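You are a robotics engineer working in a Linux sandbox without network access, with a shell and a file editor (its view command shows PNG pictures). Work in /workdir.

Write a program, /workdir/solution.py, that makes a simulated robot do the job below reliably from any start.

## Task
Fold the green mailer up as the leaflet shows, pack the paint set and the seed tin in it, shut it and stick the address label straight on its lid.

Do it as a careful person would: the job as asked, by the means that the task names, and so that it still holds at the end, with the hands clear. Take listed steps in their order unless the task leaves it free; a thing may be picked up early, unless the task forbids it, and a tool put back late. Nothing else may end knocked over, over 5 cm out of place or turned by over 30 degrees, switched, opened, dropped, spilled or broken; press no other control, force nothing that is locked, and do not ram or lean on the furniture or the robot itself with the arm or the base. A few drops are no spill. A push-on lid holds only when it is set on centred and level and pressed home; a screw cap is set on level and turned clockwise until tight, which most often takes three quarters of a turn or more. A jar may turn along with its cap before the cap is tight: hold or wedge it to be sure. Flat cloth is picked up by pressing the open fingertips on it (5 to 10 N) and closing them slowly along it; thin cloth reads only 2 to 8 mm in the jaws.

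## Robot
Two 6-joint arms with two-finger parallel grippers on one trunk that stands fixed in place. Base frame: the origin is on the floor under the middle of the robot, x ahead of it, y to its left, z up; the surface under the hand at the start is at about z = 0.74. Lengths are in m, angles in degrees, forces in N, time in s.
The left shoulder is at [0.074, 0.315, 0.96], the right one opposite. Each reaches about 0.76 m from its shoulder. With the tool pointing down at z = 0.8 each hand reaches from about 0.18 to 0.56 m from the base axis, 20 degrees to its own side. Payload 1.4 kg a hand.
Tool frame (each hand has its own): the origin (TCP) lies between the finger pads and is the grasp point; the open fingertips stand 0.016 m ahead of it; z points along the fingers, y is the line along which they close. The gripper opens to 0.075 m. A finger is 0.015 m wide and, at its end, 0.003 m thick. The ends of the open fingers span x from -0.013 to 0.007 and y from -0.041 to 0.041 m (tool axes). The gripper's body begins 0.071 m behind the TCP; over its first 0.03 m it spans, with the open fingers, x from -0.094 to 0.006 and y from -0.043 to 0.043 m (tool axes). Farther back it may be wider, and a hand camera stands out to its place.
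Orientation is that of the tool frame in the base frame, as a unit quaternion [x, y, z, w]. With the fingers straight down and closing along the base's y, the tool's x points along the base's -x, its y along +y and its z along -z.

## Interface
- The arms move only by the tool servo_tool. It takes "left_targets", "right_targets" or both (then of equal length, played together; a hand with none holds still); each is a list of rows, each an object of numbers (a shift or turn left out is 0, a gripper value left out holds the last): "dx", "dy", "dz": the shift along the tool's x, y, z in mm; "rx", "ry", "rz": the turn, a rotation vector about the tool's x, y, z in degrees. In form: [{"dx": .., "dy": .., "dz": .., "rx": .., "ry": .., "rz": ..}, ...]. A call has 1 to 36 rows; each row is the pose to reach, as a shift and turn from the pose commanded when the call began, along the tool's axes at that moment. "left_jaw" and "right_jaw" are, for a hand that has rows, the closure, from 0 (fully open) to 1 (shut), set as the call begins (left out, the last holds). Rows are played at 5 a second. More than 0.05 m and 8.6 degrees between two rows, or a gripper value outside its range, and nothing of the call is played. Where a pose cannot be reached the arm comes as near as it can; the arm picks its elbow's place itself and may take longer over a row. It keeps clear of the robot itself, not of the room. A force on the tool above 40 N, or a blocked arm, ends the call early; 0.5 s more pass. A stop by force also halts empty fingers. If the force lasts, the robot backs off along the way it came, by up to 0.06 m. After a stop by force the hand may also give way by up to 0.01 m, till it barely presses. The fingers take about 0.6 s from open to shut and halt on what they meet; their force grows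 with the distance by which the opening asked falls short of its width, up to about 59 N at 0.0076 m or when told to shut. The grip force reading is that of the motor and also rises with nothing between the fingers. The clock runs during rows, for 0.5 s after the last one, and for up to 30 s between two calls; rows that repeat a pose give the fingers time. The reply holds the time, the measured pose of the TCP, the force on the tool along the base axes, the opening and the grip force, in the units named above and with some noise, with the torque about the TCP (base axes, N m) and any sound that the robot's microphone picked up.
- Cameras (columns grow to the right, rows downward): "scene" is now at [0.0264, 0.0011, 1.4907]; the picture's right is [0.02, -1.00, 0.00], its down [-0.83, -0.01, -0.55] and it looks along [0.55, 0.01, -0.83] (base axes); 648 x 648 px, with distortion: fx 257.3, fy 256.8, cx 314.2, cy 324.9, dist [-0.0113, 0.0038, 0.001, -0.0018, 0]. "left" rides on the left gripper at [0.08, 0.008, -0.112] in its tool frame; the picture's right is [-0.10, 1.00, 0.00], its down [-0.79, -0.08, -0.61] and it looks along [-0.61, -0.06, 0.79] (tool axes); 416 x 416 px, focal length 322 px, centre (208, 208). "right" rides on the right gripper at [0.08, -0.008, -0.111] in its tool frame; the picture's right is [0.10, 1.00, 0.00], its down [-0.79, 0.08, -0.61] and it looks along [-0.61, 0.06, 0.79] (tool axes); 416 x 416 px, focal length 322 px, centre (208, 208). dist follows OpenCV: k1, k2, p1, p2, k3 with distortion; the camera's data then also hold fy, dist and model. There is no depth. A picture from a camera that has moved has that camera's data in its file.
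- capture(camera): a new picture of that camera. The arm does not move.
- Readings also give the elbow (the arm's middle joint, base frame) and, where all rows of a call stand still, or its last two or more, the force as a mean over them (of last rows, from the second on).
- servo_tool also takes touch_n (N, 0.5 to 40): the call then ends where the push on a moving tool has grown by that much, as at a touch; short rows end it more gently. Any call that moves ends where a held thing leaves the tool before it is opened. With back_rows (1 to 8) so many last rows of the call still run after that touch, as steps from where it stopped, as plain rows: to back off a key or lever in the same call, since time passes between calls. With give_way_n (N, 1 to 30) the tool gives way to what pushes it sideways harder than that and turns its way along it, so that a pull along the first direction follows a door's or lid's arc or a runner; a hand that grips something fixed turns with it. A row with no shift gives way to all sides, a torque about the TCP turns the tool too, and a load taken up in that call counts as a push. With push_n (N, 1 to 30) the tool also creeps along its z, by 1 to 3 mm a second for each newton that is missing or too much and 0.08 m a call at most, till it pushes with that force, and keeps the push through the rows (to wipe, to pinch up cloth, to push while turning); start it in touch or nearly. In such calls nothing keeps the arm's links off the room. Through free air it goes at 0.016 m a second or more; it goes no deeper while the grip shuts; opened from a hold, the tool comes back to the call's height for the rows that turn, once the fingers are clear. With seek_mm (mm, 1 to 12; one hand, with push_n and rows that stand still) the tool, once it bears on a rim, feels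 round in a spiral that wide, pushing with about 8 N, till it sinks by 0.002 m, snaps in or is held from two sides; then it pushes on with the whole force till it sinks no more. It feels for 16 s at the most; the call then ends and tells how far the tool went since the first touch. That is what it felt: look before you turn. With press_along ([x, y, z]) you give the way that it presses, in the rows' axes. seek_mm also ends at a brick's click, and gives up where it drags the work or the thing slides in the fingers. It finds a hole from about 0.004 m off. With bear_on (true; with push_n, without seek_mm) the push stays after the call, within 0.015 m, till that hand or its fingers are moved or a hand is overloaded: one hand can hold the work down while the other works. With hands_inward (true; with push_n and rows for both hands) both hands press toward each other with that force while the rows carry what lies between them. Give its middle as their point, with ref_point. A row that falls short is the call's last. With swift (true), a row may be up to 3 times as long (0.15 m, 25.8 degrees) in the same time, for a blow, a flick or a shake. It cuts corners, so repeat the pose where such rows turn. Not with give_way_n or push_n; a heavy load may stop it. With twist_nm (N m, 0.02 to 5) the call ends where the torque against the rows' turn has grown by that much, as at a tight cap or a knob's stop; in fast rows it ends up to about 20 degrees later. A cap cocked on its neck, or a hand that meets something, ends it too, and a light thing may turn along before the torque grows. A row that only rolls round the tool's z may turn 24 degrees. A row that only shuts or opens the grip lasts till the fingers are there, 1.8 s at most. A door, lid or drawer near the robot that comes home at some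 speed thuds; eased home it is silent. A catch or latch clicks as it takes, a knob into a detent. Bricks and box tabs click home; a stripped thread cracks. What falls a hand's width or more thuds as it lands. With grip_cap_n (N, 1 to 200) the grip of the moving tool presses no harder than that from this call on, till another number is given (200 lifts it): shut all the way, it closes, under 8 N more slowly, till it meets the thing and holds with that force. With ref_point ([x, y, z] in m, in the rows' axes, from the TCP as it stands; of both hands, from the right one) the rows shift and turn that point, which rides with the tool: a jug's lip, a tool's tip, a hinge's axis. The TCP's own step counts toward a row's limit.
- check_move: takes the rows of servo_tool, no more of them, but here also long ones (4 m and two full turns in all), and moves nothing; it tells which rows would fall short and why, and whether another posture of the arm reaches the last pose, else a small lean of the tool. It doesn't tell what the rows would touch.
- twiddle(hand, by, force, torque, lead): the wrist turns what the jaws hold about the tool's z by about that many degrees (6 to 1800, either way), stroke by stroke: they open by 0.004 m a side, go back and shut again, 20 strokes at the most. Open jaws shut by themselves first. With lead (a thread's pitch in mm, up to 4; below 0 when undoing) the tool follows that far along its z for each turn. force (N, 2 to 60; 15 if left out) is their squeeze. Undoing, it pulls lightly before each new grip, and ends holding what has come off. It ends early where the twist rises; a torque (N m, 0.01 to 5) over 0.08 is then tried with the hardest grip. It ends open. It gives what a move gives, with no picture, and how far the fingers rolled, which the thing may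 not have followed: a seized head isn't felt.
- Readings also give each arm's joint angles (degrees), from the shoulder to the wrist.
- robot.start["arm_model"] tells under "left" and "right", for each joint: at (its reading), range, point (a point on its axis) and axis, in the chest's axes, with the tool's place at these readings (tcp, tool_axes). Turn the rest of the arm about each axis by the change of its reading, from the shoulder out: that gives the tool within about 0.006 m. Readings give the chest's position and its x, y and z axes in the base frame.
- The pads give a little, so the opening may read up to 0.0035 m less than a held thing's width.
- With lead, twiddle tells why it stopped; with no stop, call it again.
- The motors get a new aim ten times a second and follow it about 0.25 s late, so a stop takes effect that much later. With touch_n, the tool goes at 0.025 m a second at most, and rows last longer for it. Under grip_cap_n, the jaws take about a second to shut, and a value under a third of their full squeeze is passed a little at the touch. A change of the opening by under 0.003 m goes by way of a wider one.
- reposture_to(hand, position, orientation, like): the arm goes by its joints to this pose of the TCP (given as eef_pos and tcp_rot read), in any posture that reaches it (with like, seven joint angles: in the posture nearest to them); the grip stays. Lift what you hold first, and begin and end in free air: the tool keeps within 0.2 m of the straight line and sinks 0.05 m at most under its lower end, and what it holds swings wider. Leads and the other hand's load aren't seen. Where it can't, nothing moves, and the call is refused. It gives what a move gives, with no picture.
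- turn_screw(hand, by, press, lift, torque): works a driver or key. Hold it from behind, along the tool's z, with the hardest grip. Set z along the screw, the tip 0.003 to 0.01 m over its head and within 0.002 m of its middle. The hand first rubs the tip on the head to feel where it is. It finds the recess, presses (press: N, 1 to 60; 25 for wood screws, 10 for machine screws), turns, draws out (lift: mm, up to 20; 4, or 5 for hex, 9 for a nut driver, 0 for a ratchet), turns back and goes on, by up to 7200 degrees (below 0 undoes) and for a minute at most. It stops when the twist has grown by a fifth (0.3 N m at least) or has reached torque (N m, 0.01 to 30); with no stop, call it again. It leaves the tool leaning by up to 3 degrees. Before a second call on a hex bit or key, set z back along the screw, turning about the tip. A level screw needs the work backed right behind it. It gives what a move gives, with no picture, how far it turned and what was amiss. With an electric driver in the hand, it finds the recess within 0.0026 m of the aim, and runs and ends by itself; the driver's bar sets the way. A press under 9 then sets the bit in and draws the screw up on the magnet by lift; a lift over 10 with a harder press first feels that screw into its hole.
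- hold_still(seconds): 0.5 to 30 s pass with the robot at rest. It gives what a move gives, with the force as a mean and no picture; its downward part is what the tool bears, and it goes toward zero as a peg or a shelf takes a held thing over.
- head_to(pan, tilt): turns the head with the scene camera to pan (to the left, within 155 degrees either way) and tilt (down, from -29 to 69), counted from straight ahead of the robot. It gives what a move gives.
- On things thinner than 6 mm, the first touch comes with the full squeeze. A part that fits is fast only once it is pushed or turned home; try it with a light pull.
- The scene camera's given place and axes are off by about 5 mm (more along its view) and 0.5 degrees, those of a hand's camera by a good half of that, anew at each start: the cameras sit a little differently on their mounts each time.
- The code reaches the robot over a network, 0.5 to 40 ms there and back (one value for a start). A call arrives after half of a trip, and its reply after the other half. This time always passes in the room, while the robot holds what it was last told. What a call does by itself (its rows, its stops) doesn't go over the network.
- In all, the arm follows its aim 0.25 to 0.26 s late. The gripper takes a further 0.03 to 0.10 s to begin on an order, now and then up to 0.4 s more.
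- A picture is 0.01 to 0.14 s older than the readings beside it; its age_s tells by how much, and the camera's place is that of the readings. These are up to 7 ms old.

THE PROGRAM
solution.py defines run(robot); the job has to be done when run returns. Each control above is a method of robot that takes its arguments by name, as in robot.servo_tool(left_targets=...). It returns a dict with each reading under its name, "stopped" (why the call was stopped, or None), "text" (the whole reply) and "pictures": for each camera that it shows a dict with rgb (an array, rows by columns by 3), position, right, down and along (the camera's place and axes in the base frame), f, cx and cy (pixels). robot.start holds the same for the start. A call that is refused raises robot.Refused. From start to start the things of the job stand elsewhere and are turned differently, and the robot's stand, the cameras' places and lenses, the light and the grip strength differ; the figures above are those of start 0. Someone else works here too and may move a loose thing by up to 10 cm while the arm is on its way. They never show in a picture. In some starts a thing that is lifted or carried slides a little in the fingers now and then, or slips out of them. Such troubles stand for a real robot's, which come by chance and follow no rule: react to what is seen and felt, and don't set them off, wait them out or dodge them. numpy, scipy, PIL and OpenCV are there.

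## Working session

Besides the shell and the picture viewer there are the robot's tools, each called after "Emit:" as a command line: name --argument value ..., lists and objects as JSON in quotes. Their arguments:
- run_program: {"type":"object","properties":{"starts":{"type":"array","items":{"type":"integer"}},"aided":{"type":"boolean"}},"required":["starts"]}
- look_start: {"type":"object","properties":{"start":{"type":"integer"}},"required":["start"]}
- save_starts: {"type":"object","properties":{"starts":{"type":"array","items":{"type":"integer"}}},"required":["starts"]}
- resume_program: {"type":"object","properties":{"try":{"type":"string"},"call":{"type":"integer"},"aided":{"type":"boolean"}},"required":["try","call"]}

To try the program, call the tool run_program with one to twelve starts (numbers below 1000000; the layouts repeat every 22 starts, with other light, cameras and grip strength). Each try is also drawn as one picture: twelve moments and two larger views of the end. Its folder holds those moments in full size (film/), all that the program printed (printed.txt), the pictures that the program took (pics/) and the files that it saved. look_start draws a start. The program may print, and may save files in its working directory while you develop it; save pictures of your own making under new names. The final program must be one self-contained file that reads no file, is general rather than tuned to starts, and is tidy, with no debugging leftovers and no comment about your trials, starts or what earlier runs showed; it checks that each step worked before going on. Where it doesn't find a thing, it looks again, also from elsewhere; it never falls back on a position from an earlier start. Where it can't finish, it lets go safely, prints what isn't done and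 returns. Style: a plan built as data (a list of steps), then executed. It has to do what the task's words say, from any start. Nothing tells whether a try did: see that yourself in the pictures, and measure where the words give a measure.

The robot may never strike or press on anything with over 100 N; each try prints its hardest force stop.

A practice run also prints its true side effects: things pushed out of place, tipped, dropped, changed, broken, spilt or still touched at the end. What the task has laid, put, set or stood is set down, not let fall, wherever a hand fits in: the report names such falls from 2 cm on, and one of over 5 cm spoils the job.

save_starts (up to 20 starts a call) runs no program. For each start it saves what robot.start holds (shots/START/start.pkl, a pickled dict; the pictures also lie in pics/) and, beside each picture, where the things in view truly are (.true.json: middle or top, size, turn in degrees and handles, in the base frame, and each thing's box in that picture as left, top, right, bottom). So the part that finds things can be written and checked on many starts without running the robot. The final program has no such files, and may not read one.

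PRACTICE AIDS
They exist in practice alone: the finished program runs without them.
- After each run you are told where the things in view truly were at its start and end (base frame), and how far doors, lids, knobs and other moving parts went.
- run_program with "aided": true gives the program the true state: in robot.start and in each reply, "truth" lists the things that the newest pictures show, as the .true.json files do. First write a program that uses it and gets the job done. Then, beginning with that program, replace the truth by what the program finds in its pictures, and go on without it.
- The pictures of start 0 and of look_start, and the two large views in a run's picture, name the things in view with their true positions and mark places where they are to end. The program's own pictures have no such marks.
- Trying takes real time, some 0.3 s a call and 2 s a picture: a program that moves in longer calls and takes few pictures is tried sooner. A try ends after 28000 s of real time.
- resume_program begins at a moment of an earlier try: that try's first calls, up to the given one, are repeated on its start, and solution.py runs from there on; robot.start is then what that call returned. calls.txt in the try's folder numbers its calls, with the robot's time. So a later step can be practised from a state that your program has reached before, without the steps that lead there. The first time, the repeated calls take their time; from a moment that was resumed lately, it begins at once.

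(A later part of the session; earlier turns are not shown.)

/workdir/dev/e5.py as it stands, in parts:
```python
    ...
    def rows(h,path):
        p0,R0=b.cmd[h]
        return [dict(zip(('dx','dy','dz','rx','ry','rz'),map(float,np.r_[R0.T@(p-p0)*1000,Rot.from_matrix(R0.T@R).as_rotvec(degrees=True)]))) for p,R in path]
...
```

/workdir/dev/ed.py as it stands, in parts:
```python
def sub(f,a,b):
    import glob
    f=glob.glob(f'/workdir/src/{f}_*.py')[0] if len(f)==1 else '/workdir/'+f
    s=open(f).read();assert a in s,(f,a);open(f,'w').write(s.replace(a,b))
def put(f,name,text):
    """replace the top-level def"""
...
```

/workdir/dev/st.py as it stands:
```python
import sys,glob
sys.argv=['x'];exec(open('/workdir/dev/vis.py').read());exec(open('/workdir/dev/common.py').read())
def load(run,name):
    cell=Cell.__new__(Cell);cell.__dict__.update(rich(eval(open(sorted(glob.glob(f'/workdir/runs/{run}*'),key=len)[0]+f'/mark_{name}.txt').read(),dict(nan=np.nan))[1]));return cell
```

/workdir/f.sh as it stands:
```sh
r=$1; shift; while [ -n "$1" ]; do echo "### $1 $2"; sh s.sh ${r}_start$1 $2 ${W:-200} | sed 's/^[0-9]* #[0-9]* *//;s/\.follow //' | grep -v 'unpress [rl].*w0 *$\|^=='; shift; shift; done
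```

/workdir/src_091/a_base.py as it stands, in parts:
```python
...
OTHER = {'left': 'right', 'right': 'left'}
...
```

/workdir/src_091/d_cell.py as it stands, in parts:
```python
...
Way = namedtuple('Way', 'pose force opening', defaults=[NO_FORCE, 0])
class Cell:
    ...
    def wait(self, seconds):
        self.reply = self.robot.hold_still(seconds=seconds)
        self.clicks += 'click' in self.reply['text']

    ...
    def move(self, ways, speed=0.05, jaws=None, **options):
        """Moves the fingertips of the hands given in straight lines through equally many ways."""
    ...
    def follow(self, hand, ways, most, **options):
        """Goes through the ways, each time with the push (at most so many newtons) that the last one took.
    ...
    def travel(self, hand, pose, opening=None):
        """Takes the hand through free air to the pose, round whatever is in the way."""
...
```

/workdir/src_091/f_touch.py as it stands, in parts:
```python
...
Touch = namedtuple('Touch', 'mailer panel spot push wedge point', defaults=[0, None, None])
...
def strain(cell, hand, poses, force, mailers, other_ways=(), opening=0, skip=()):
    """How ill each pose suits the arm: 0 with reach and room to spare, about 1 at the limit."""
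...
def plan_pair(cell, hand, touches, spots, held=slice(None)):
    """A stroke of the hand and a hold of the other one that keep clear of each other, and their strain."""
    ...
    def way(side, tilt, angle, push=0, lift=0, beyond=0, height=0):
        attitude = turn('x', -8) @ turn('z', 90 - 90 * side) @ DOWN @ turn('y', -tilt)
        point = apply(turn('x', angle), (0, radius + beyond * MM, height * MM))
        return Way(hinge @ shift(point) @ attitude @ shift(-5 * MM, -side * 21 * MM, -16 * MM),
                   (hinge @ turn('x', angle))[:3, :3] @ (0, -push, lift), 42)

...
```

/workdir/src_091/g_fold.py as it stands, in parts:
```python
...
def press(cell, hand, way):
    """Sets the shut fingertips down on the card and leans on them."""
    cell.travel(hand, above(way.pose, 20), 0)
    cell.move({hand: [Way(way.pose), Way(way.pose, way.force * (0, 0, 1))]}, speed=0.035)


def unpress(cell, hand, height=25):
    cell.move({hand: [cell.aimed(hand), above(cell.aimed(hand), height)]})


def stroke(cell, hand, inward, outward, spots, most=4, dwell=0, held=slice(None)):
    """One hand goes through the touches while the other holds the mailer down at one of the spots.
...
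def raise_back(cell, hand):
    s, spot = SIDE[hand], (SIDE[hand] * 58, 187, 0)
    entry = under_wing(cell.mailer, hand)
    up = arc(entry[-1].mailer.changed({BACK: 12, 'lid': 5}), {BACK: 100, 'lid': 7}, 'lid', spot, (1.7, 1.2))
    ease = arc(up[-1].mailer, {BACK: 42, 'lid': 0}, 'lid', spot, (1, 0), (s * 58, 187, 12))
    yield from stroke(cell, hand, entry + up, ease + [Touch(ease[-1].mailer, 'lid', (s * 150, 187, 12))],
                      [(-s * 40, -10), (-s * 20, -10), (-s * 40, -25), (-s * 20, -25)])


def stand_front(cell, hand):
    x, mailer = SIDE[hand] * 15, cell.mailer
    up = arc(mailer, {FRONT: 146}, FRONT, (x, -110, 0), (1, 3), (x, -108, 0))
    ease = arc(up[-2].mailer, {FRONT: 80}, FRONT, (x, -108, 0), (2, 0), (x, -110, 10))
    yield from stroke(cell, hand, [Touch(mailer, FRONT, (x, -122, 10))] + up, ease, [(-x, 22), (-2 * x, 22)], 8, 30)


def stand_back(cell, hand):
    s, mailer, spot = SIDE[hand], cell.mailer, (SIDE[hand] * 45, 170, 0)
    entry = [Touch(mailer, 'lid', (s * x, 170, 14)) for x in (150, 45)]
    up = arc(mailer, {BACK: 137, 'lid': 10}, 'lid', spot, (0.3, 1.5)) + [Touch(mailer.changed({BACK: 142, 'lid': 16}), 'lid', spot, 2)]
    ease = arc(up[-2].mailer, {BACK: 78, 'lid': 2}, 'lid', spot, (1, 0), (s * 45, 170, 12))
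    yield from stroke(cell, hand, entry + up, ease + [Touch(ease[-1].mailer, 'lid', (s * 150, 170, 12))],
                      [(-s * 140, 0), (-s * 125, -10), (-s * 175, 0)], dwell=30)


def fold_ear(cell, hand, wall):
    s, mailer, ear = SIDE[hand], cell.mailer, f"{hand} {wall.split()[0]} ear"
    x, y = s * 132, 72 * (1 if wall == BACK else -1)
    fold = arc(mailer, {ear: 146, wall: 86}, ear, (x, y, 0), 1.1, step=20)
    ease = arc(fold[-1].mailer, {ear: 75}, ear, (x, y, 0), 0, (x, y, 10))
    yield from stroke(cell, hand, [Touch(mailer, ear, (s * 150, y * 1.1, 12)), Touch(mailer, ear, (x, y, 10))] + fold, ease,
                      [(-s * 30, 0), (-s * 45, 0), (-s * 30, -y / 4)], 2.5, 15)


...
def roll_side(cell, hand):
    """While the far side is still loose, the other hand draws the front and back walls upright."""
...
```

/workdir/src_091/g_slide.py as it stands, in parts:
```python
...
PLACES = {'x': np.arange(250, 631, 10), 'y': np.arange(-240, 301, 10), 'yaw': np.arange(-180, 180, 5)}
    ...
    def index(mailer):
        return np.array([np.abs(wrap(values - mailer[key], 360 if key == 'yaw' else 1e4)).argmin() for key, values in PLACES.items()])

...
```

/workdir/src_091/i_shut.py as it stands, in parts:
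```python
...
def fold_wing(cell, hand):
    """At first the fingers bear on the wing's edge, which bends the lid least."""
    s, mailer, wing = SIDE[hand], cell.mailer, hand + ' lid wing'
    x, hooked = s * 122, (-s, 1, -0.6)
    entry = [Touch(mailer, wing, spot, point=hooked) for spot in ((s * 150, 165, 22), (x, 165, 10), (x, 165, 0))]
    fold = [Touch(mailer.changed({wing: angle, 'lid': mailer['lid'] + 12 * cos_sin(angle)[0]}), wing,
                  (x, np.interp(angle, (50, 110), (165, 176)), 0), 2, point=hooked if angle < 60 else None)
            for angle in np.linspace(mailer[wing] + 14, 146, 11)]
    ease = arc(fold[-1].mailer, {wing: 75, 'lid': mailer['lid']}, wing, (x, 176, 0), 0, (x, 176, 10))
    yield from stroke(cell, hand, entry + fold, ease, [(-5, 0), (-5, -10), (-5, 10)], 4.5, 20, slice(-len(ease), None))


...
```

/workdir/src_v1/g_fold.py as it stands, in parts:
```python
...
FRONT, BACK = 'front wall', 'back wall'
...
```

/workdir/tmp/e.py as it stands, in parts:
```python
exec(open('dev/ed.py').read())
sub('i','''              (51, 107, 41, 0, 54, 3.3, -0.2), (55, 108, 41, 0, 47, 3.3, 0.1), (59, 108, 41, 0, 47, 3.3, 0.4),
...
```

```bash
cd /workdir; cat > dev/rl.py <<'E'
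import sys,re,glob
for d in sorted(glob.glob(f'runs/{sys.argv[1]}_*')):
    if len(sys.argv)>2 and d.split('start')[1] not in sys.argv[2:]: continue
    L=open(d+'/out.txt').read().split('\n');st={}
    on=False;rows=[]
    for l in L+['==']:
        if l.startswith('=='):
            if on and rows: print(d[14:],' | '.join(rows))
            on='roll_side left' in l;rows=[f"F{st.get('F')} B{st.get('B')}"];done=False
        if l.startswith('  seen'): continue
        for k,v in re.findall(r' (\w+)=(-?\d+)',l): st[k]=v
        if on and not done and ('.roll_side r' in l or '.wait' in l):
            e=re.search(r'r\[(.*?)\] e\[(.*?)\] F\[(.*?)\] w(\d+)',l)
            rows.append(f"F{st.get('F')} B{st.get('B')} R{st.get('Rfe')},{st.get('Rbe')} t{st.get('Lt')} [{e[1]}] w{e[4]}")
            done='.wait' in l
E
python3 dev/rl.py 091; python3 dev/rl.py 087
```

```text
0 F69 B62 | F69 B62 R86,92 t19 [79,2,68] w75 | F73 B70 R101,105 t29 [75,1,64] w54 | F87 B71 R97,86 t47 [81,5,52] w17 | F87 B71 R84,83 t34 [83,6,50] w16
0 F84 B79
0 F87 B79
0 F87 B79
0 F87 B79
1 F68 B66 | F69 B65 R85,85 t35 [79,0,67] w75 | F81 B65 R95,91 t50 [77,2,61] w38 | F84 B65 R95,91 t68 [78,2,55] w17 | F85 B83 R81,81 t84 [82,5,53] w16
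10 F70 B70 | F70 B68 R91,90 t33 [78,1,68] w75 | F70 B68 R97,93 t51 [76,0,62] w42 | F70 B68 R97,93 t72 [79,0,54] w17 | F91 B68 R97,93 t99 [79,0,54] w17
11 F68 B62 | F70 B62 R85,89 t12 [79,2,69] w75 | F70 B62 R89,94 t24 [76,1,64] w47 | F70 B62 R85,94 t51 [81,-3,53] w17 | F76 B83 R79,79 t39 [83,2,53] w16
11 F80 B88 | F83 B82 R71,69 t34 [90,0,63] w55 | F86 B82 R71,71 t36 [92,0,58] w35 | F86 B82 R72,71 t42 [92,0,54] w22 | F86 B82 R72,73 t46 [92,0,54] w22
11 F85 B90 | F85 B82 R74,74 t35 [89,-1,63] w50 | F88 B82 R74,74 t37 [90,-2,57] w33 | F88 B82 R76,74 t41 [92,-2,54] w21 | F88 B82 R76,74 t48 [92,-2,54] w21
11 F85 B88 | F85 B82 R72,74 t35 [89,-1,62] w49 | F89 B82 R74,76 t37 [90,-2,58] w32 | F88 B82 R76,76 t42 [91,-2,55] w21 | F88 B82 R76,76 t48 [91,-2,55] w21
12 F71 B69 | F71 B69 R84,87 t34 [81,0,68] w75 | F71 B69 R89,91 t50 [78,1,63] w49 | F71 B69 R89,91 t69 [81,0,54] w16 | F87 B90 R84,84 t98 [82,1,53] w16
16 F68 B66 | F69 B66 R87,89 t34 [78,-1,67] w74 | F78 B66 R92,92 t49 [77,-2,62] w49 | F84 B66 R92,92 t67 [82,-1,54] w18 | F85 B85 R86,86 t92 [81,-2,53] w17
19 F67 B65 | F68 B65 R84,87 t34 [79,2,69] w75 | F75 B65 R88,91 t48 [77,2,66] w56 | F75 B65 R86,89 t67 [80,1,55] w19 | F78 B65 R82,81 t51 [83,1,54] w15
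19 F79 B88 | F84 B83 R69,69 t36 [90,0,64] w56 | F84 B83 R71,72 t38 [92,2,59] w36 | F82 B83 R71,74 t44 [92,2,56] w23 | F82 B83 R73,77 t56 [91,2,56] w23
19 F84 B89 | F84 B83 R72,70 t36 [90,0,62] w52 | F88 B83 R72,70 t39 [92,1,58] w35 | F88 B83 R74,72 t44 [92,1,55] w22 | F88 B83 R74,72 t53 [92,1,55] w22
19 F84 B83 | F84 B83 R72,71 t36 [91,0,63] w52 | F88 B83 R72,71 t37 [91,0,58] w36 | F84 B83 R73,72 t44 [93,1,55] w21 | F84 B83 R73,72 t52 [93,1,55] w21
21 F67 B65 | F67 B65 R87,94 t33 [78,-1,68] w75 | F76 B65 R94,99 t51 [74,-2,64] w52 | F76 B65 R97,100 t59 [77,-1,55] w18 | F86 B65 R97,100 t89 [77,-1,55] w17
4 F68 B65 | F70 B69 R86,89 t34 [77,-1,66] w74 | F80 B76 R92,93 t47 [75,-1,61] w51 | F88 B86 R92,93 t66 [79,0,53] w16 | F88 B86 R84,85 t98 [82,0,52] w16
5 F68 B62
5 F68 B67
5 F68 B67
5 F68 B67
7 F68 B62 | F68 B67 R84,85 t17 [80,-2,67] w74 | F68 B67 R91,90 t32 [78,-1,65] w56 | F68 B67 R89,87 t59 [82,-1,54] w18 | F90 B67 R89,87 t88 [82,0,54] w17
11 F82 B74 | F82 B76 R89,90 t16 [78,1,66] w59 | F82 B76 R94,93 t24 [78,0,60] w36 | F82 B76 R97,95 t34 [79,0,54] w16 | F88 B87 R97,95 t39 [79,0,54] w16
11 F86 B87 | F86 B83 R92,89 t35 [80,-1,62] w44 | F90 B83 R98,93 t35 [81,0,58] w30 | F90 B83 R97,93 t41 [82,-1,54] w17 | F90 B88 R88,84 t47 [83,0,53] w16
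11 F86 B88 | F86 B83 R86,84 t34 [81,-1,62] w44 | F89 B83 R91,86 t34 [82,-1,58] w31 | F89 B83 R93,88 t41 [82,-2,55] w18 | F89 B87 R93,88 t48 [82,-2,55] w17
11 F89 B87 | F86 B83 R92,90 t35 [79,-1,62] w44 | F89 B83 R96,93 t35 [79,-1,58] w29 | F91 B83 R96,93 t42 [80,-2,55] w18 | F91 B88 R89,84 t47 [81,-1,53] w17
13 F79 B79 | F79 B84 R69,88 t18 [84,-5,63] w58 | F79 B84 R75,93 t29 [84,-3,59] w41 | F79 B84 R75,91 t40 [87,-1,53] w20 | F84 B89 R75,91 t53 [87,-1,53] w19
13 F84 B83 | F84 B83 R75,84 t35 [82,-2,61] w48 | F88 B83 R77,84 t35 [84,-2,56] w31 | F86 B83 R77,84 t41 [84,-1,53] w18 | F86 B90 R77,84 t49 [84,-1,53] w19
13 F86 B83 | F90 B83 R77,83 t35 [81,-1,60] w48 | F90 B83 R77,83 t35 [82,-2,55] w31 | F90 B83 R79,83 t41 [83,-2,52] w18 | F90 B90 R79,83 t51 [83,-2,52] w18
13 F84 B83 | F88 B83 R82,84 t35 [81,-1,60] w46 | F90 B83 R84,84 t35 [82,-1,56] w32 | F88 B83 R84,84 t41 [82,-1,52] w17 | F87 B89 R85,82 t50 [85,1,52] w17
14 F76 B76 | F78 B76 R94,90 t35 [76,0,66] w62 | F78 B76 R98,93 t50 [78,1,58] w30 | F78 B76 R99,91 t69 [78,0,54] w16 | F91 B90 R90,87 t99 [80,2,54] w16
17 F74 B68 | F74 B68 R86,88 t30 [79,-2,66] w72 | F74 B68 R93,93 t45 [77,-2,61] w46 | F74 B68 R93,93 t63 [80,-3,54] w17 | F88 B86 R94,93 t96 [79,-3,54] w17
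18 F74 B75 | F78 B73 R86,82 t31 [80,2,65] w68 | F85 B73 R89,85 t44 [79,1,58] w38 | F89 B73 R90,85 t62 [82,1,53] w18 | F89 B87 R90,85 t99 [82,1,53] w18
2 F72 B73 | F72 B71 R85,88 t31 [80,-1,66] w71 | F72 B71 R92,95 t44 [80,0,59] w35 | F72 B71 R94,95 t61 [81,0,54] w17 | F86 B71 R84,84 t98 [82,1,53] w17
20 F82 B77 | F81 B80 R86,88 t35 [79,-1,64] w56 | F81 B80 R90,91 t49 [79,-1,59] w36 | F81 B80 R93,92 t72 [81,-1,53] w16 | F90 B89 R85,82 t98 [81,-1,53] w16
3 F71 B68 | F71 B68 R89,82 t31 [78,0,68] w75 | F82 B68 R93,87 t47 [77,-1,63] w49 | F90 B68 R91,85 t70 [81,-1,54] w18 | F90 B88 R87,81 t99 [83,-1,54] w18
6 F79 B77 | F79 B77 R94,86 t21 [79,1,66] w58 | F79 B77 R99,89 t30 [78,0,61] w39 | F79 B77 R99,91 t44 [80,0,54] w16 | F91 B87 R99,91 t74 [80,0,54] w16
6 F85 B87 | F88 B83 R94,84 t44 [77,1,62] w46 | F91 B87 R98,88 t44 [77,1,58] w31 | F91 B89 R98,88 t55 [79,1,54] w18 | F91 B89 R98,88 t67 [79,1,54] w17
6 F91 B82 | F88 B82 R94,84 t45 [78,2,62] w46 | F92 B86 R96,86 t45 [78,0,57] w29 | F92 B86 R97,86 t48 [80,-1,54] w17 | F92 B86 R97,86 t63 [80,-1,54] w17
6 F85 B86 | F86 B83 R94,86 t44 [79,1,63] w47 | F92 B83 R96,86 t44 [79,0,58] w30 | F92 B83 R96,86 t48 [80,-1,55] w18 | F92 B86 R99,86 t62 [80,-1,54] w18
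8 F80 B73 | F80 B76 R87,91 t34 [80,0,65] w58 | F88 B76 R93,94 t49 [80,1,59] w32 | F90 B76 R93,94 t69 [81,1,55] w17 | F90 B88 R93,94 t99 [81,1,55] w17
8 F84 B83 | F84 B83 R90,90 t55 [80,-1,62] w44 | F88 B83 R90,90 t53 [81,0,58] w30 | F88 B83 R93,93 t63 [82,0,54] w16 | F88 B89 R93,93 t78 [82,0,54] w17
9 F78 B75 | F78 B75 R89,89 t33 [79,0,64] w62 | F86 B83 R94,93 t46 [77,1,57] w35 | F90 B88 R94,93 t63 [80,0,52] w16 | F88 B88 R86,86 t98 [83,2,50] w16
```

```bash
cd /workdir; cat > dev/pv.py <<'E'
import sys,pickle,re,os,numpy as np
from PIL import Image
# run mark first last [cols size]
def pics(run):
    P=pickle.load(open(f'runs/{run}/views.pkl','rb'))
    F=sorted([f for f in os.listdir(f'runs/{run}/pics') if f.endswith('png')],key=lambda f:int(f.split('_')[0]))
    return P,F
if __name__=='__main__':
    ims=[]
    for a in sys.argv[1:]:
        run,lo,hi,*cam=a.split(':');P,F=pics(run)
        for f in F:
            if int(lo)<=int(f.split('_')[0])<=int(hi) and (not cam or f.split('_')[1][0] in cam[0]):
                im=Image.open(f'runs/{run}/pics/{f}').convert('RGB');print(f,end=' ')
                if 'scene' in f: im=im.crop((240,240,420,420))
                ims.append(np.array(im.resize((416,416),Image.LANCZOS)))
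    while len(ims)%4: ims.append(ims[0]*0)
    Image.fromarray(np.vstack([np.hstack(ims[i:i+4]) for i in range(0,len(ims),4)])).save('tmp/a.png')
E
for s in 19 11 1 10; do awk '/== .*roll_side left/{p=1} p&&/roll_side r|\.wait/{print $2,$3} p&&/\.wait/{exit}' runs/091_start$s/out.txt | tr '\n' ' '; grep -n hold_still runs/091_start$s/calls.txt | awk '{print $1,$2}' | tr '\n' ' '; echo; done; sed -n '795,800p' runs/091_start19/calls.txt | cut -c1-100
```

```text
#707 .roll_side #718 .roll_side #724 .roll_side #749 .wait 121:121 199.4 133:133 211.5 283:283 517.1 330:330 625.1 375:375 713.7 418:418 794.3 493:493 931.2 532:532 1006.8 561:561 1055.0 573:573 1067.9 602:602 1117.2 614:614 1129.7 684:684 1205.5 746:746 1284.3 855:855 1400.2 962:962 1514.1 1069:1069 1623.8 
#713 .roll_side #724 .roll_side #730 .roll_side #759 .wait 152:152 232.6 164:164 244.9 319:319 551.9 366:366 656.7 409:409 742.7 452:452 823.4 495:495 905.9 534:534 978.7 563:563 1026.1 575:575 1038.9 606:606 1089.5 618:618 1102.0 690:690 1184.7 756:756 1267.9 865:865 1386.6 972:972 1502.7 1079:1079 1619.4 
#852 .roll_side #863 .roll_side #869 .roll_side #886 .wait 246:246 326.9 258:258 339.0 408:408 641.9 455:455 754.2 498:498 845.8 537:537 919.4 589:589 1048.1 630:630 1138.5 671:671 1214.5 700:700 1258.4 712:712 1271.1 747:747 1325.3 759:759 1338.0 831:831 1420.4 883:883 1498.1 936:936 1547.9 1007:1007 1614.0 1057:1057 1684.1 1104:1104 1728.4 1260:1260 1914.4 1311:1311 1985.4 1342:1342 2047.2 1385:1385 2111.9 1572:1572 2280.2 
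#747 .roll_side #758 .roll_side #764 .roll_side #777 .wait 149:149 230.9 161:161 243.0 316:316 560.4 363:363 667.0 406:406 752.5 449:449 834.3 527:527 972.4 570:570 1049.5 601:601 1101.5 613:613 1113.7 644:644 1167.4 656:656 1179.8 726:726 1257.6 774:774 1326.7 815:815 1368.0 901:901 1481.9 945:945 1557.7 988:988 1598.0 1116:1116 1766.5 1165:1165 1838.5 1196:1196 1901.1 1239:1239 1962.6 1414:1414 2123.0 
795 1321.2 s capture
796 1321.3 s check_move
797 1323.4 s servo_tool
798 1323.4 s capture
799 1323.5 s check_move
800 1325.0 s servo_tool
```

```bash
cd /workdir; cat > dev/pv.py <<'E'
import sys,pickle,re,os,json,numpy as np
from PIL import Image
ims=[]
for a in sys.argv[1:]:
    run,lo,hi,*cam=a.split(':');P=pickle.load(open(f'runs/{run}/views.pkl','rb'))
    F=sorted([f for f in os.listdir(f'runs/{run}/pics') if f.endswith('png')],key=lambda f:int(f.split('_')[0]));F=F[len(F)-len(P):]
    for f,p in zip(F,P):
        if int(lo)<=p['n']<=int(hi) and (not cam or p['cam'][0] in cam[0]):
            im=Image.open(f'runs/{run}/pics/{f}').convert('RGB');print(f,end=' ')
            if 'scene' in f: im=im.crop((240,240,420,420))
            ims.append(np.array(im.resize((360,360),Image.LANCZOS)))
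while len(ims)%4: ims.append(ims[0]*0)
Image.fromarray(np.vstack([np.hstack(ims[i:i+4]) for i in range(0,len(ims),4)])).save('tmp/a.png')
E
python3 dev/pv.py 091_start19:707:749:r 091_start11:713:759:r 091_start10:747:777:r
```

```text
752_right.png 763_right.png 769_right.png 794_right.png 759_right.png 770_right.png 776_right.png 806_right.png 792_right.png 803_right.png 809_right.png 822_right.png 
```

View /workdir/tmp/a.png

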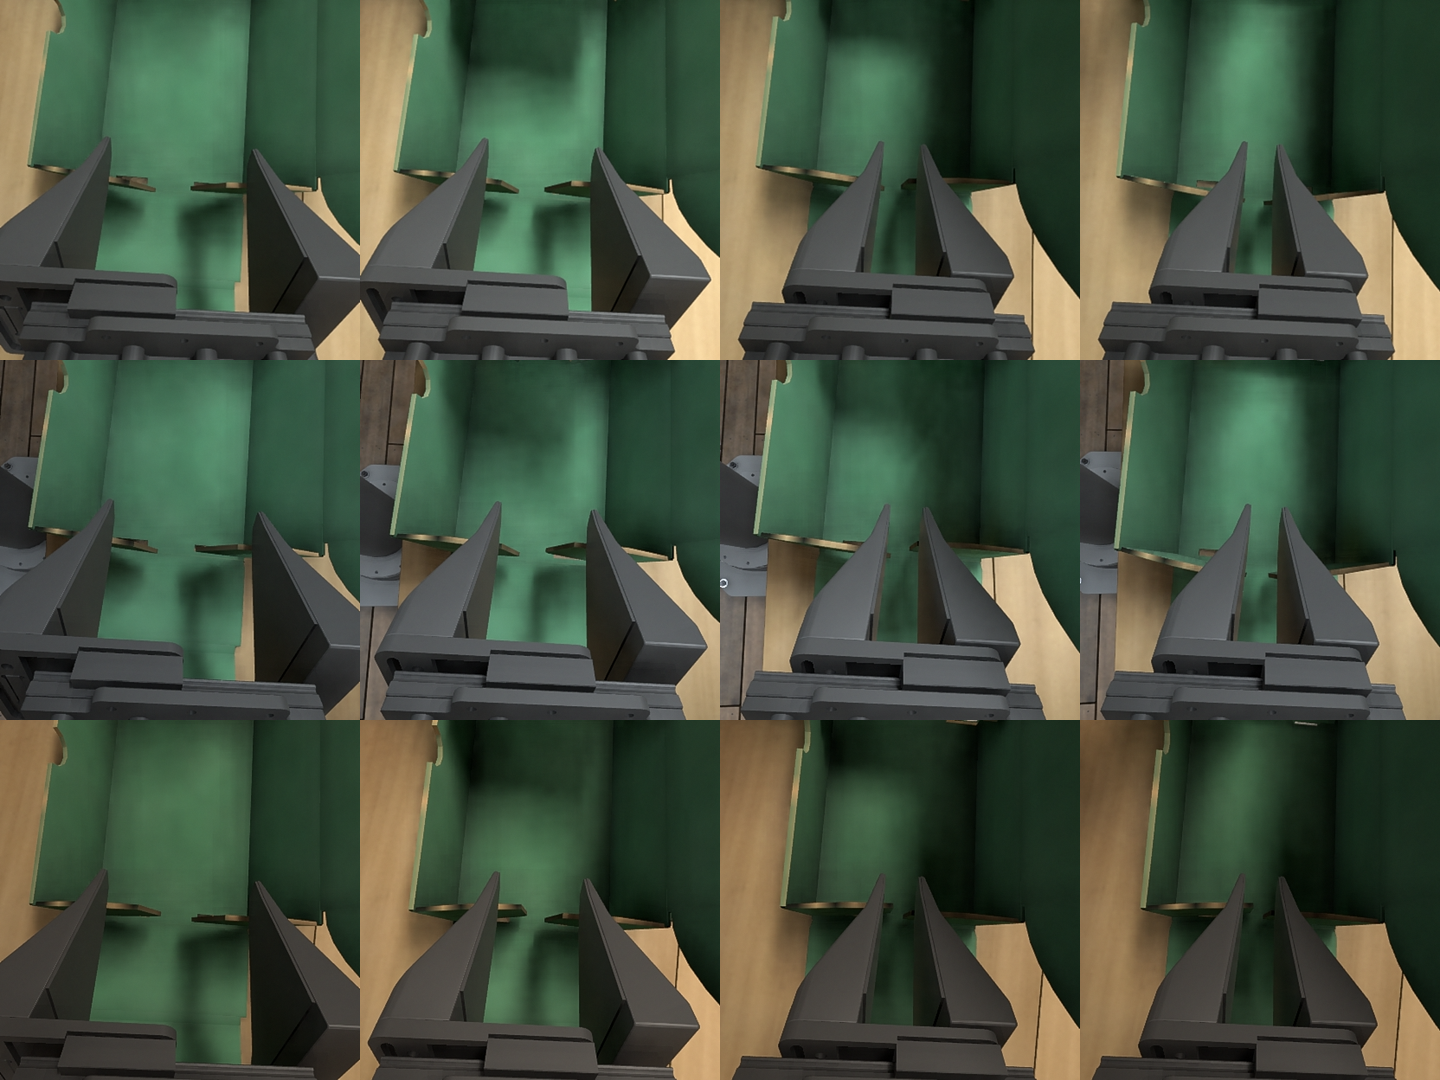

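```bash
cd /workdir; cat > tmp/t3.py <<'E'
import sys,re,glob
for d in sorted(glob.glob('runs/091_*')+glob.glob('runs/087_*')):
    t=open(d+'/out.txt').read()
    for side in ('left','right'):
        m=re.search(rf'== \S+ #\d+ roll_side {side} \n(.*?)\n==',t,re.S)
        if not m or '.wait' not in m[1]: continue
        b=m[1];pre=b[:b.index('.wait')];S=side[0].upper();out=[];st='?'
        for l in (pre+b[b.index('.wait'):].split('\n')[0]).split('\n'):
            if 'stop' in l: out.append('STOP')
            k=re.search(rf'{S}t=(\d+)',l);st=k[1] if k else st
            e=re.search(rf'\.roll_side {side[0]}\[.*?\] e\[(-?\d+),.*?,(-?\d+)\] F\[(.*?),.*?,(.*?)\] w(\d+)',l)
            if e: out.append(f't{st}({e[1]},{e[2]})w{e[5]}')
        u=re.findall(rf'unpress {"rl"[side=="right"]}\[.*?\] (e\[.*?\])',b)
        print(d[5:8],d[14:],S,*out[2:],u[-1:] )
E
python3 tmp/t3.py
```

```text
087 11 L t34(4,4)w35 t42(5,3)w28 t41(6,3)w22 t39(7,3)w19 ['e[0,0,1]']
087 13 L t40(4,4)w32 t49(6,4)w28 t53(7,4)w23 t53(8,4)w19 ['e[-1,0,1]']
087 14 L t69(4,1)w32 t86(4,0)w28 t99(6,0)w23 STOP STOP t99(7,2)w19 ['e[1,-2,-4]']
087 14 R t75(-6,1)w33 t93(-7,0)w28 t98(-8,0)w22 STOP t98(-9,1)w19 ['e[-4,-4,-4]']
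087 17 L t63(4,3)w32 t82(5,2)w28 t96(7,2)w23 t96(8,4)w20 ['e[0,0,0]']
087 17 R t80(-5,-4)w33 t96(-6,-5)w28 t99(-8,-4)w22 t99(-8,-3)w19 ['e[1,0,1]']
087 18 L t62(4,2)w32 t80(5,1)w28 t99(6,0)w21 t99(7,2)w19 ['e[-2,1,0]']
087 18 R t63(-6,4)w33 t99(-4,-1)w19 t92(-8,0)w23 t96(-10,0)w22 ['e[1,0,1]']
087 2 L t61(5,4)w33 t81(5,3)w27 STOP t95(9,3)w24 STOP t98(9,4)w19 ['e[1,-2,-6]']
087 2 R t62(-6,1)w33 t80(-6,1)w28 t98(-8,0)w23 STOP t98(-9,3)w20 ['e[-4,-3,-3]']
087 20 L t72(2,2)w31 t88(3,1)w27 t98(5,0)w22 STOP STOP t98(6,2)w19 ['e[1,0,-1]']
087 20 R t85(-4,-3)w33 t96(-4,-2)w32 STOP t98(-7,-1)w23 t98(-8,0)w19 ['e[-3,-3,-4]']
087 3 L t70(3,2)w32 t89(3,2)w27 t99(5,1)w22 STOP t99(8,2)w21 ['e[4,0,-4]']
087 3 R t72(-5,-1)w32 t83(-5,-1)w31 t98(-7,-2)w23 STOP t98(-8,0)w19 ['e[-3,-3,-5]']
087 6 L t44(4,4)w33 t57(4,4)w28 t68(6,4)w23 t74(6,5)w19 ['e[-1,0,1]']
087 8 L t69(5,1)w33 t88(5,0)w27 t99(7,0)w23 t99(8,1)w19 ['e[0,1,0]']
087 8 R t85(-5,-2)w33 t98(-5,-2)w28 t98(-7,-1)w22 STOP t98(-8,-1)w19 ['e[-3,-5,-5]']
087 9 L t63(3,1)w33 t79(4,2)w28 STOP t98(7,2)w23 t98(8,4)w20 ['e[2,-2,-4]']
087 9 R t85(-1,0)w33 t99(-1,1)w28 STOP t99(-3,3)w23 STOP t99(-3,4)w19 ['e[-3,-6,-4]']
091 0 L t41(6,6)w34 t48(13,8)w28 STOP t41(15,11)w24 t37(16,14)w21 ['e[1,-2,-4]']
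091 1 L t68(4,0)w33 t76(5,1)w32 STOP t82(8,1)w24 t84(9,1)w20 ['e[4,-1,-3]']
091 1 R t49(-7,5)w33 t75(-8,3)w29 t88(-9,5)w24 STOP t90(-11,8)w20 ['e[-4,-4,-6]']
091 10 L t72(2,-2)w31 t99(1,-6)w20 t99(4,-3)w24 t99(6,0)w23 ['e[0,1,0]']
091 10 R t63(-7,1)w33 t84(-7,1)w29 t99(-8,2)w24 t99(-10,3)w23 ['e[-1,0,1]']
091 11 L t42(6,4)w33 t51(5,4)w28 STOP STOP STOP t47(10,7)w24 STOP t42(14,11)w19 ['e[1,-3,-6]']
091 12 L t69(2,-2)w33 t95(0,-4)w26 t98(4,-3)w23 STOP t98(4,-2)w20 ['e[1,-2,-4]']
091 12 R t65(-5,-1)w33 t82(-6,-1)w29 t99(-7,-1)w23 t99(-6,0)w18 ['e[1,0,1]']
091 16 L t67(3,-1)w33 t85(2,-1)w28 STOP t92(7,0)w24 t92(7,2)w20 ['e[1,-2,-5]']
091 16 R t94(-5,-4)w33 t97(-6,-1)w29 t97(-7,0)w22 t97(-8,1)w20 ['e[2,-1,1]']
091 19 L t63(3,0)w34 STOP t61(8,-1)w29 STOP t56(10,-1)w24 STOP t51(11,3)w21 ['e[2,-2,-6]']
091 21 L t59(5,1)w33 t79(5,-1)w29 t87(6,-1)w24 t87(7,1)w20 ['e[0,0,1]']
091 21 R t79(-5,-3)w34 t93(-6,-4)w29 t96(-7,-2)w22 t96(-10,-2)w24 ['e[-1,1,0]']
091 4 L t66(2,-1)w33 t86(2,-1)w29 t98(4,0)w24 STOP t98(6,1)w21 ['e[3,-1,-6]']
091 4 R t69(-6,2)w33 t85(-7,1)w29 t99(-9,2)w24 t99(-10,4)w20 ['e[-1,0,1]']
091 7 L t55(4,4)w33 t80(3,2)w28 t86(5,4)w23 t86(7,2)w20 ['e[-1,-1,0]']
091 7 R t76(-6,-3)w33 t88(-6,-4)w29 t92(-8,-2)w23 STOP t92(-8,-1)w20 ['e[-5,-3,-4]']
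```

```bash
cd /workdir; cat > tmp/t4.py <<'E'
import sys;ARGS=sys.argv[1:]
exec(open('/workdir/dev/st.py').read())
import re
_bw=best_ways
def best_ways(cell,hand,options,mailers,other_ways=(),skip=()):
    C=np.array([strain(cell, hand, np.array([way.pose for way in ways]), ways[0].force, [mailer], other_ways,ways[0].opening, skip) for ways, mailer in zip(zip(*options), mailers)])
    r=_bw(cell,hand,options,mailers,other_ways,skip)
    print('  ',hand[0],[i for i,o in enumerate(options) if o is r[0]],C.max(0).round(1).clip(0,9),end='')
    return r
for d in sorted(glob.glob('runs/091_*')):
    m=re.search(r'#(\d+) roll_side left',open(d+'/out.txt').read())
    if not m: continue
    cell=load(d[5:],m[1]);print(d[14:],[round(cell.mailer[k]) for k in PLACES],end='');next(roll_side(cell,'left'));print()
E
python3 tmp/t4.py
```

```text
0 [394, 21, -94]   l [4] [5.3 4.  2.1 0.7 0.2 0.6]   r [2] [1.2 1.4 1.1 1.4 1.5 1.7]
1 [379, 50, -91]   l [4] [5.8 4.1 2.4 1.  0.6 1. ]   r [2] [1.5 1.7 1.4 9.  9.  9. ]
10 [389, -25, -85]   l [3] [5.2 4.  2.  0.7 1.  9. ]   r [2] [0.2 0.3 0.1 0.4 0.8 1.2]
11 [377, -42, -94]   l [4] [5.  3.7 1.8 0.5 0.2 0.6]   r [2] [0.6 0.8 0.4 0.9 1.1 1.4]
12 [419, -10, -90]   l [4] [5.7 3.5 1.6 0.4 0.2 0.6]   r [2] [0.5 0.6 0.2 0.7 0.9 1.1]
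16 [399, -11, -95]   l [4] [5.1 4.  2.  0.6 0.2 0.6]   r [2] [0.9 1.1 0.7 1.2 1.4 1.6]
19 [398, -12, -90]   l [4] [5.7 4.2 2.3 0.8 0.3 0.7]   r [2] [0.4 0.5 0.2 0.6 0.7 1. ]
21 [400, -11, -90]   l [4] [5.4 4.2 2.2 0.7 0.2 0.6]   r [2] [0.9 1.  0.7 1.2 1.3 1.7]
4 [405, 63, -98]   l [4] [5.3 3.5 1.6 0.4 0.2 0.6]   r [0] [9. 9. 9. 9. 9. 9.]
5 [385, 20, -103]   l [4] [5.8 4.  2.4 0.9 0.2 0.6]   r [0] [9. 9. 9. 9. 9. 9.]
7 [398, 30, -96]   l [4] [5.5 4.1 2.6 1.1 0.2 0.6]   r [0] [9. 9. 9. 9. 9. 9.]
```

```bash
cd /workdir; cat dev/ed.py; cat > tmp/e1.py <<'E'
exec(open('dev/ed.py').read())
G='src/g_fold.py'
put(G,'stroke','''def stroke(cell, hand, legs, spots, most=4, dwell=0, held=slice(None)):
    """One hand goes through legs of touches, which in turn fold and ease off, while the other one holds
    the mailer down at one of the spots. The crease is given `dwell` seconds to set."""
    ways, hold, worst = plan_pair(cell, hand, sum(legs, []), spots, held=held)
    legs = [[ways.pop(0) for _ in leg] for leg in legs]
    yield worst
    press(cell, OTHER[hand], hold)
    cell.travel(hand, legs[0][0].pose, 0)
    for inward, outward in zip(legs[::2], legs[1::2]):
        gone = cell.follow(hand, inward[1:], most)
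        if dwell:
            cell.wait(dwell)
        if gone < len(inward) - 2:
            cell.move({hand: [Way(way.pose) for way in inward[gone - 1::-1]]}, speed=0.08)
        if gone >= len(inward) - 2 or inward is not legs[0]:
            cell.move({hand: outward}, speed=0.08)
        else:
            break
    unpress(cell, OTHER[hand])
''')
sub(G,"entry + up, ease + [Touch(ease[-1].mailer, 'lid', (s * 150, 187, 12))],","[entry + up, ease + [Touch(ease[-1].mailer, 'lid', (s * 150, 187, 12))]],")
sub(G,"[Touch(mailer, FRONT, (x, -122, 10))] + up, ease,","[[Touch(mailer, FRONT, (x, -122, 10))] + up, ease],")
sub(G,"entry + up, ease + [Touch(ease[-1].mailer, 'lid', (s * 150, 170, 12))],","[entry + up, ease + [Touch(ease[-1].mailer, 'lid', (s * 150, 170, 12))]],")
sub(G,"[Touch(mailer, ear, (s * 150, y * 1.1, 12)), Touch(mailer, ear, (x, y, 10))] + fold, ease,","[[Touch(mailer, ear, (s * 150, y * 1.1, 12)), Touch(mailer, ear, (x, y, 10))] + fold, ease],")
sub('i',"entry + fold, ease,","[entry + fold, ease],")
E
echo; W=130 sh f.sh 091 11 632 | tail -22
```

```text
def sub(f,a,b):
    import glob
    f=glob.glob(f'/workdir/src/{f}_*.py')[0] if len(f)==1 else '/workdir/'+f
    s=open(f).read();assert a in s,(f,a);open(f,'w').write(s.replace(a,b))
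def put(f,name,text):
    """replace the top-level def"""
    import glob,re
    f=glob.glob(f'/workdir/src/{f}_*.py')[0] if len(f)==1 else '/workdir/'+f
    s=open(f).read();m=re.search(r'^def '+name+r'\(.*?(?=^\n\n\S|\Z)',s,re.S|re.M)
    text=text.strip('\n')+'\n'
    s=s[:m.start()]+text+s[m.end():] if m else s+'\n\n'+text
    open(f,'w').write(s)

raise_side strain 0.26 hold [lean20@-90 cam@-106] [30.  0.] push [lean50@-180 cam@-90] [lean60@-167 cam@-76] [lean60@-154 cam@-62]
  strain 0.3 
.press r[31,-4,5] e[1,-4,-2] F[0.1,0.2,-15.0] w0 Rt=0
l[-237,-2,6] e[0,-2,-1] F[-0.4,-0.1,0.7] w0 Li=24
l[-210,0,7] e[0,0,-1] F[-0.2,-0.3,0.4] w0 
l[-184,0,38] e[1,0,2] F[0.8,-0.5,0.5] w0 Lo=11 Lt=6 Li=42
l[-169,0,60] e[0,0,0] F[0.7,-0.9,0.5] w0 Lo=25 Lt=9 Li=48
l[-145,0,79] e[1,0,2] F[0.3,-0.6,-0.2] w0 Lo=44
l[-121,-1,90] e[0,-1,3] F[0.9,0.1,-1.2] w0 Lo=60
l[-91,-1,93] e[3,-1,5] F[0.3,-0.2,-1.5] w0 Lo=79
l[-162,-1,56] e[-1,-1,-1] F[-0.2,-0.4,0.3] w0 Lo=37 Lt=1 Li=26
l[-159,-1,48] e[0,-1,0] F[-0.1,-0.3,-0.0] w0 
l[-138,-1,66] e[0,-1,-1] F[0.5,-0.2,0.0] w0 Lo=56
l[-117,-1,75] e[0,-1,-2] F[0.4,-0.3,0.1] w0 Lo=72
l[-96,-1,78] e[-1,-1,-3] F[0.7,-0.4,0.0] w0 Lbe=89 Lo=88
l[-88,-3,77] e[-4,-3,-5] F[4.5,0.7,-2.5] w0 Lfe=114 Lbe=106 Lo=94 Lt=7 Li=33
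l[-80,-3,74] e[-5,-3,-8] F[5.6,0.5,-6.3] w0 F=76 B=75 Lfe=143 Lbe=138 Lo=100 Lt=12 Li=42
l[-73,-3,70] e[-7,-3,-7] F[5.5,1.5,-9.5] w0 F=72 B=71 Lfe=150 Lbe=148 Lo=104 Lt=27 Li=62
l[-69,-2,68] e[-11,-2,-3] F[5.6,2.7,-13.1] w0 F=67 B=67 Lbe=149 Lo=107 Lt=31
.wait l[-66,-2,67] e[-8,-2,-3] F[3.0,1.5,-10.9] w0 r[32,-4,5] e[2,-4,-2] F[0.1,0.1,-15.0] w0 F=60 B=58 Lfe=146 Lbe=144 
.stroke l[-154,-2,75] e[0,-2,-2] F[-0.6,-0.4,0.8] w0 F=68 B=62 Lfe=89 Lbe=88 Lo=64 Lt=12 Li=37
  seen F=68 B=61 Lo=62 Lt=32 Li=35 | Lfe-5 Lt+20
```

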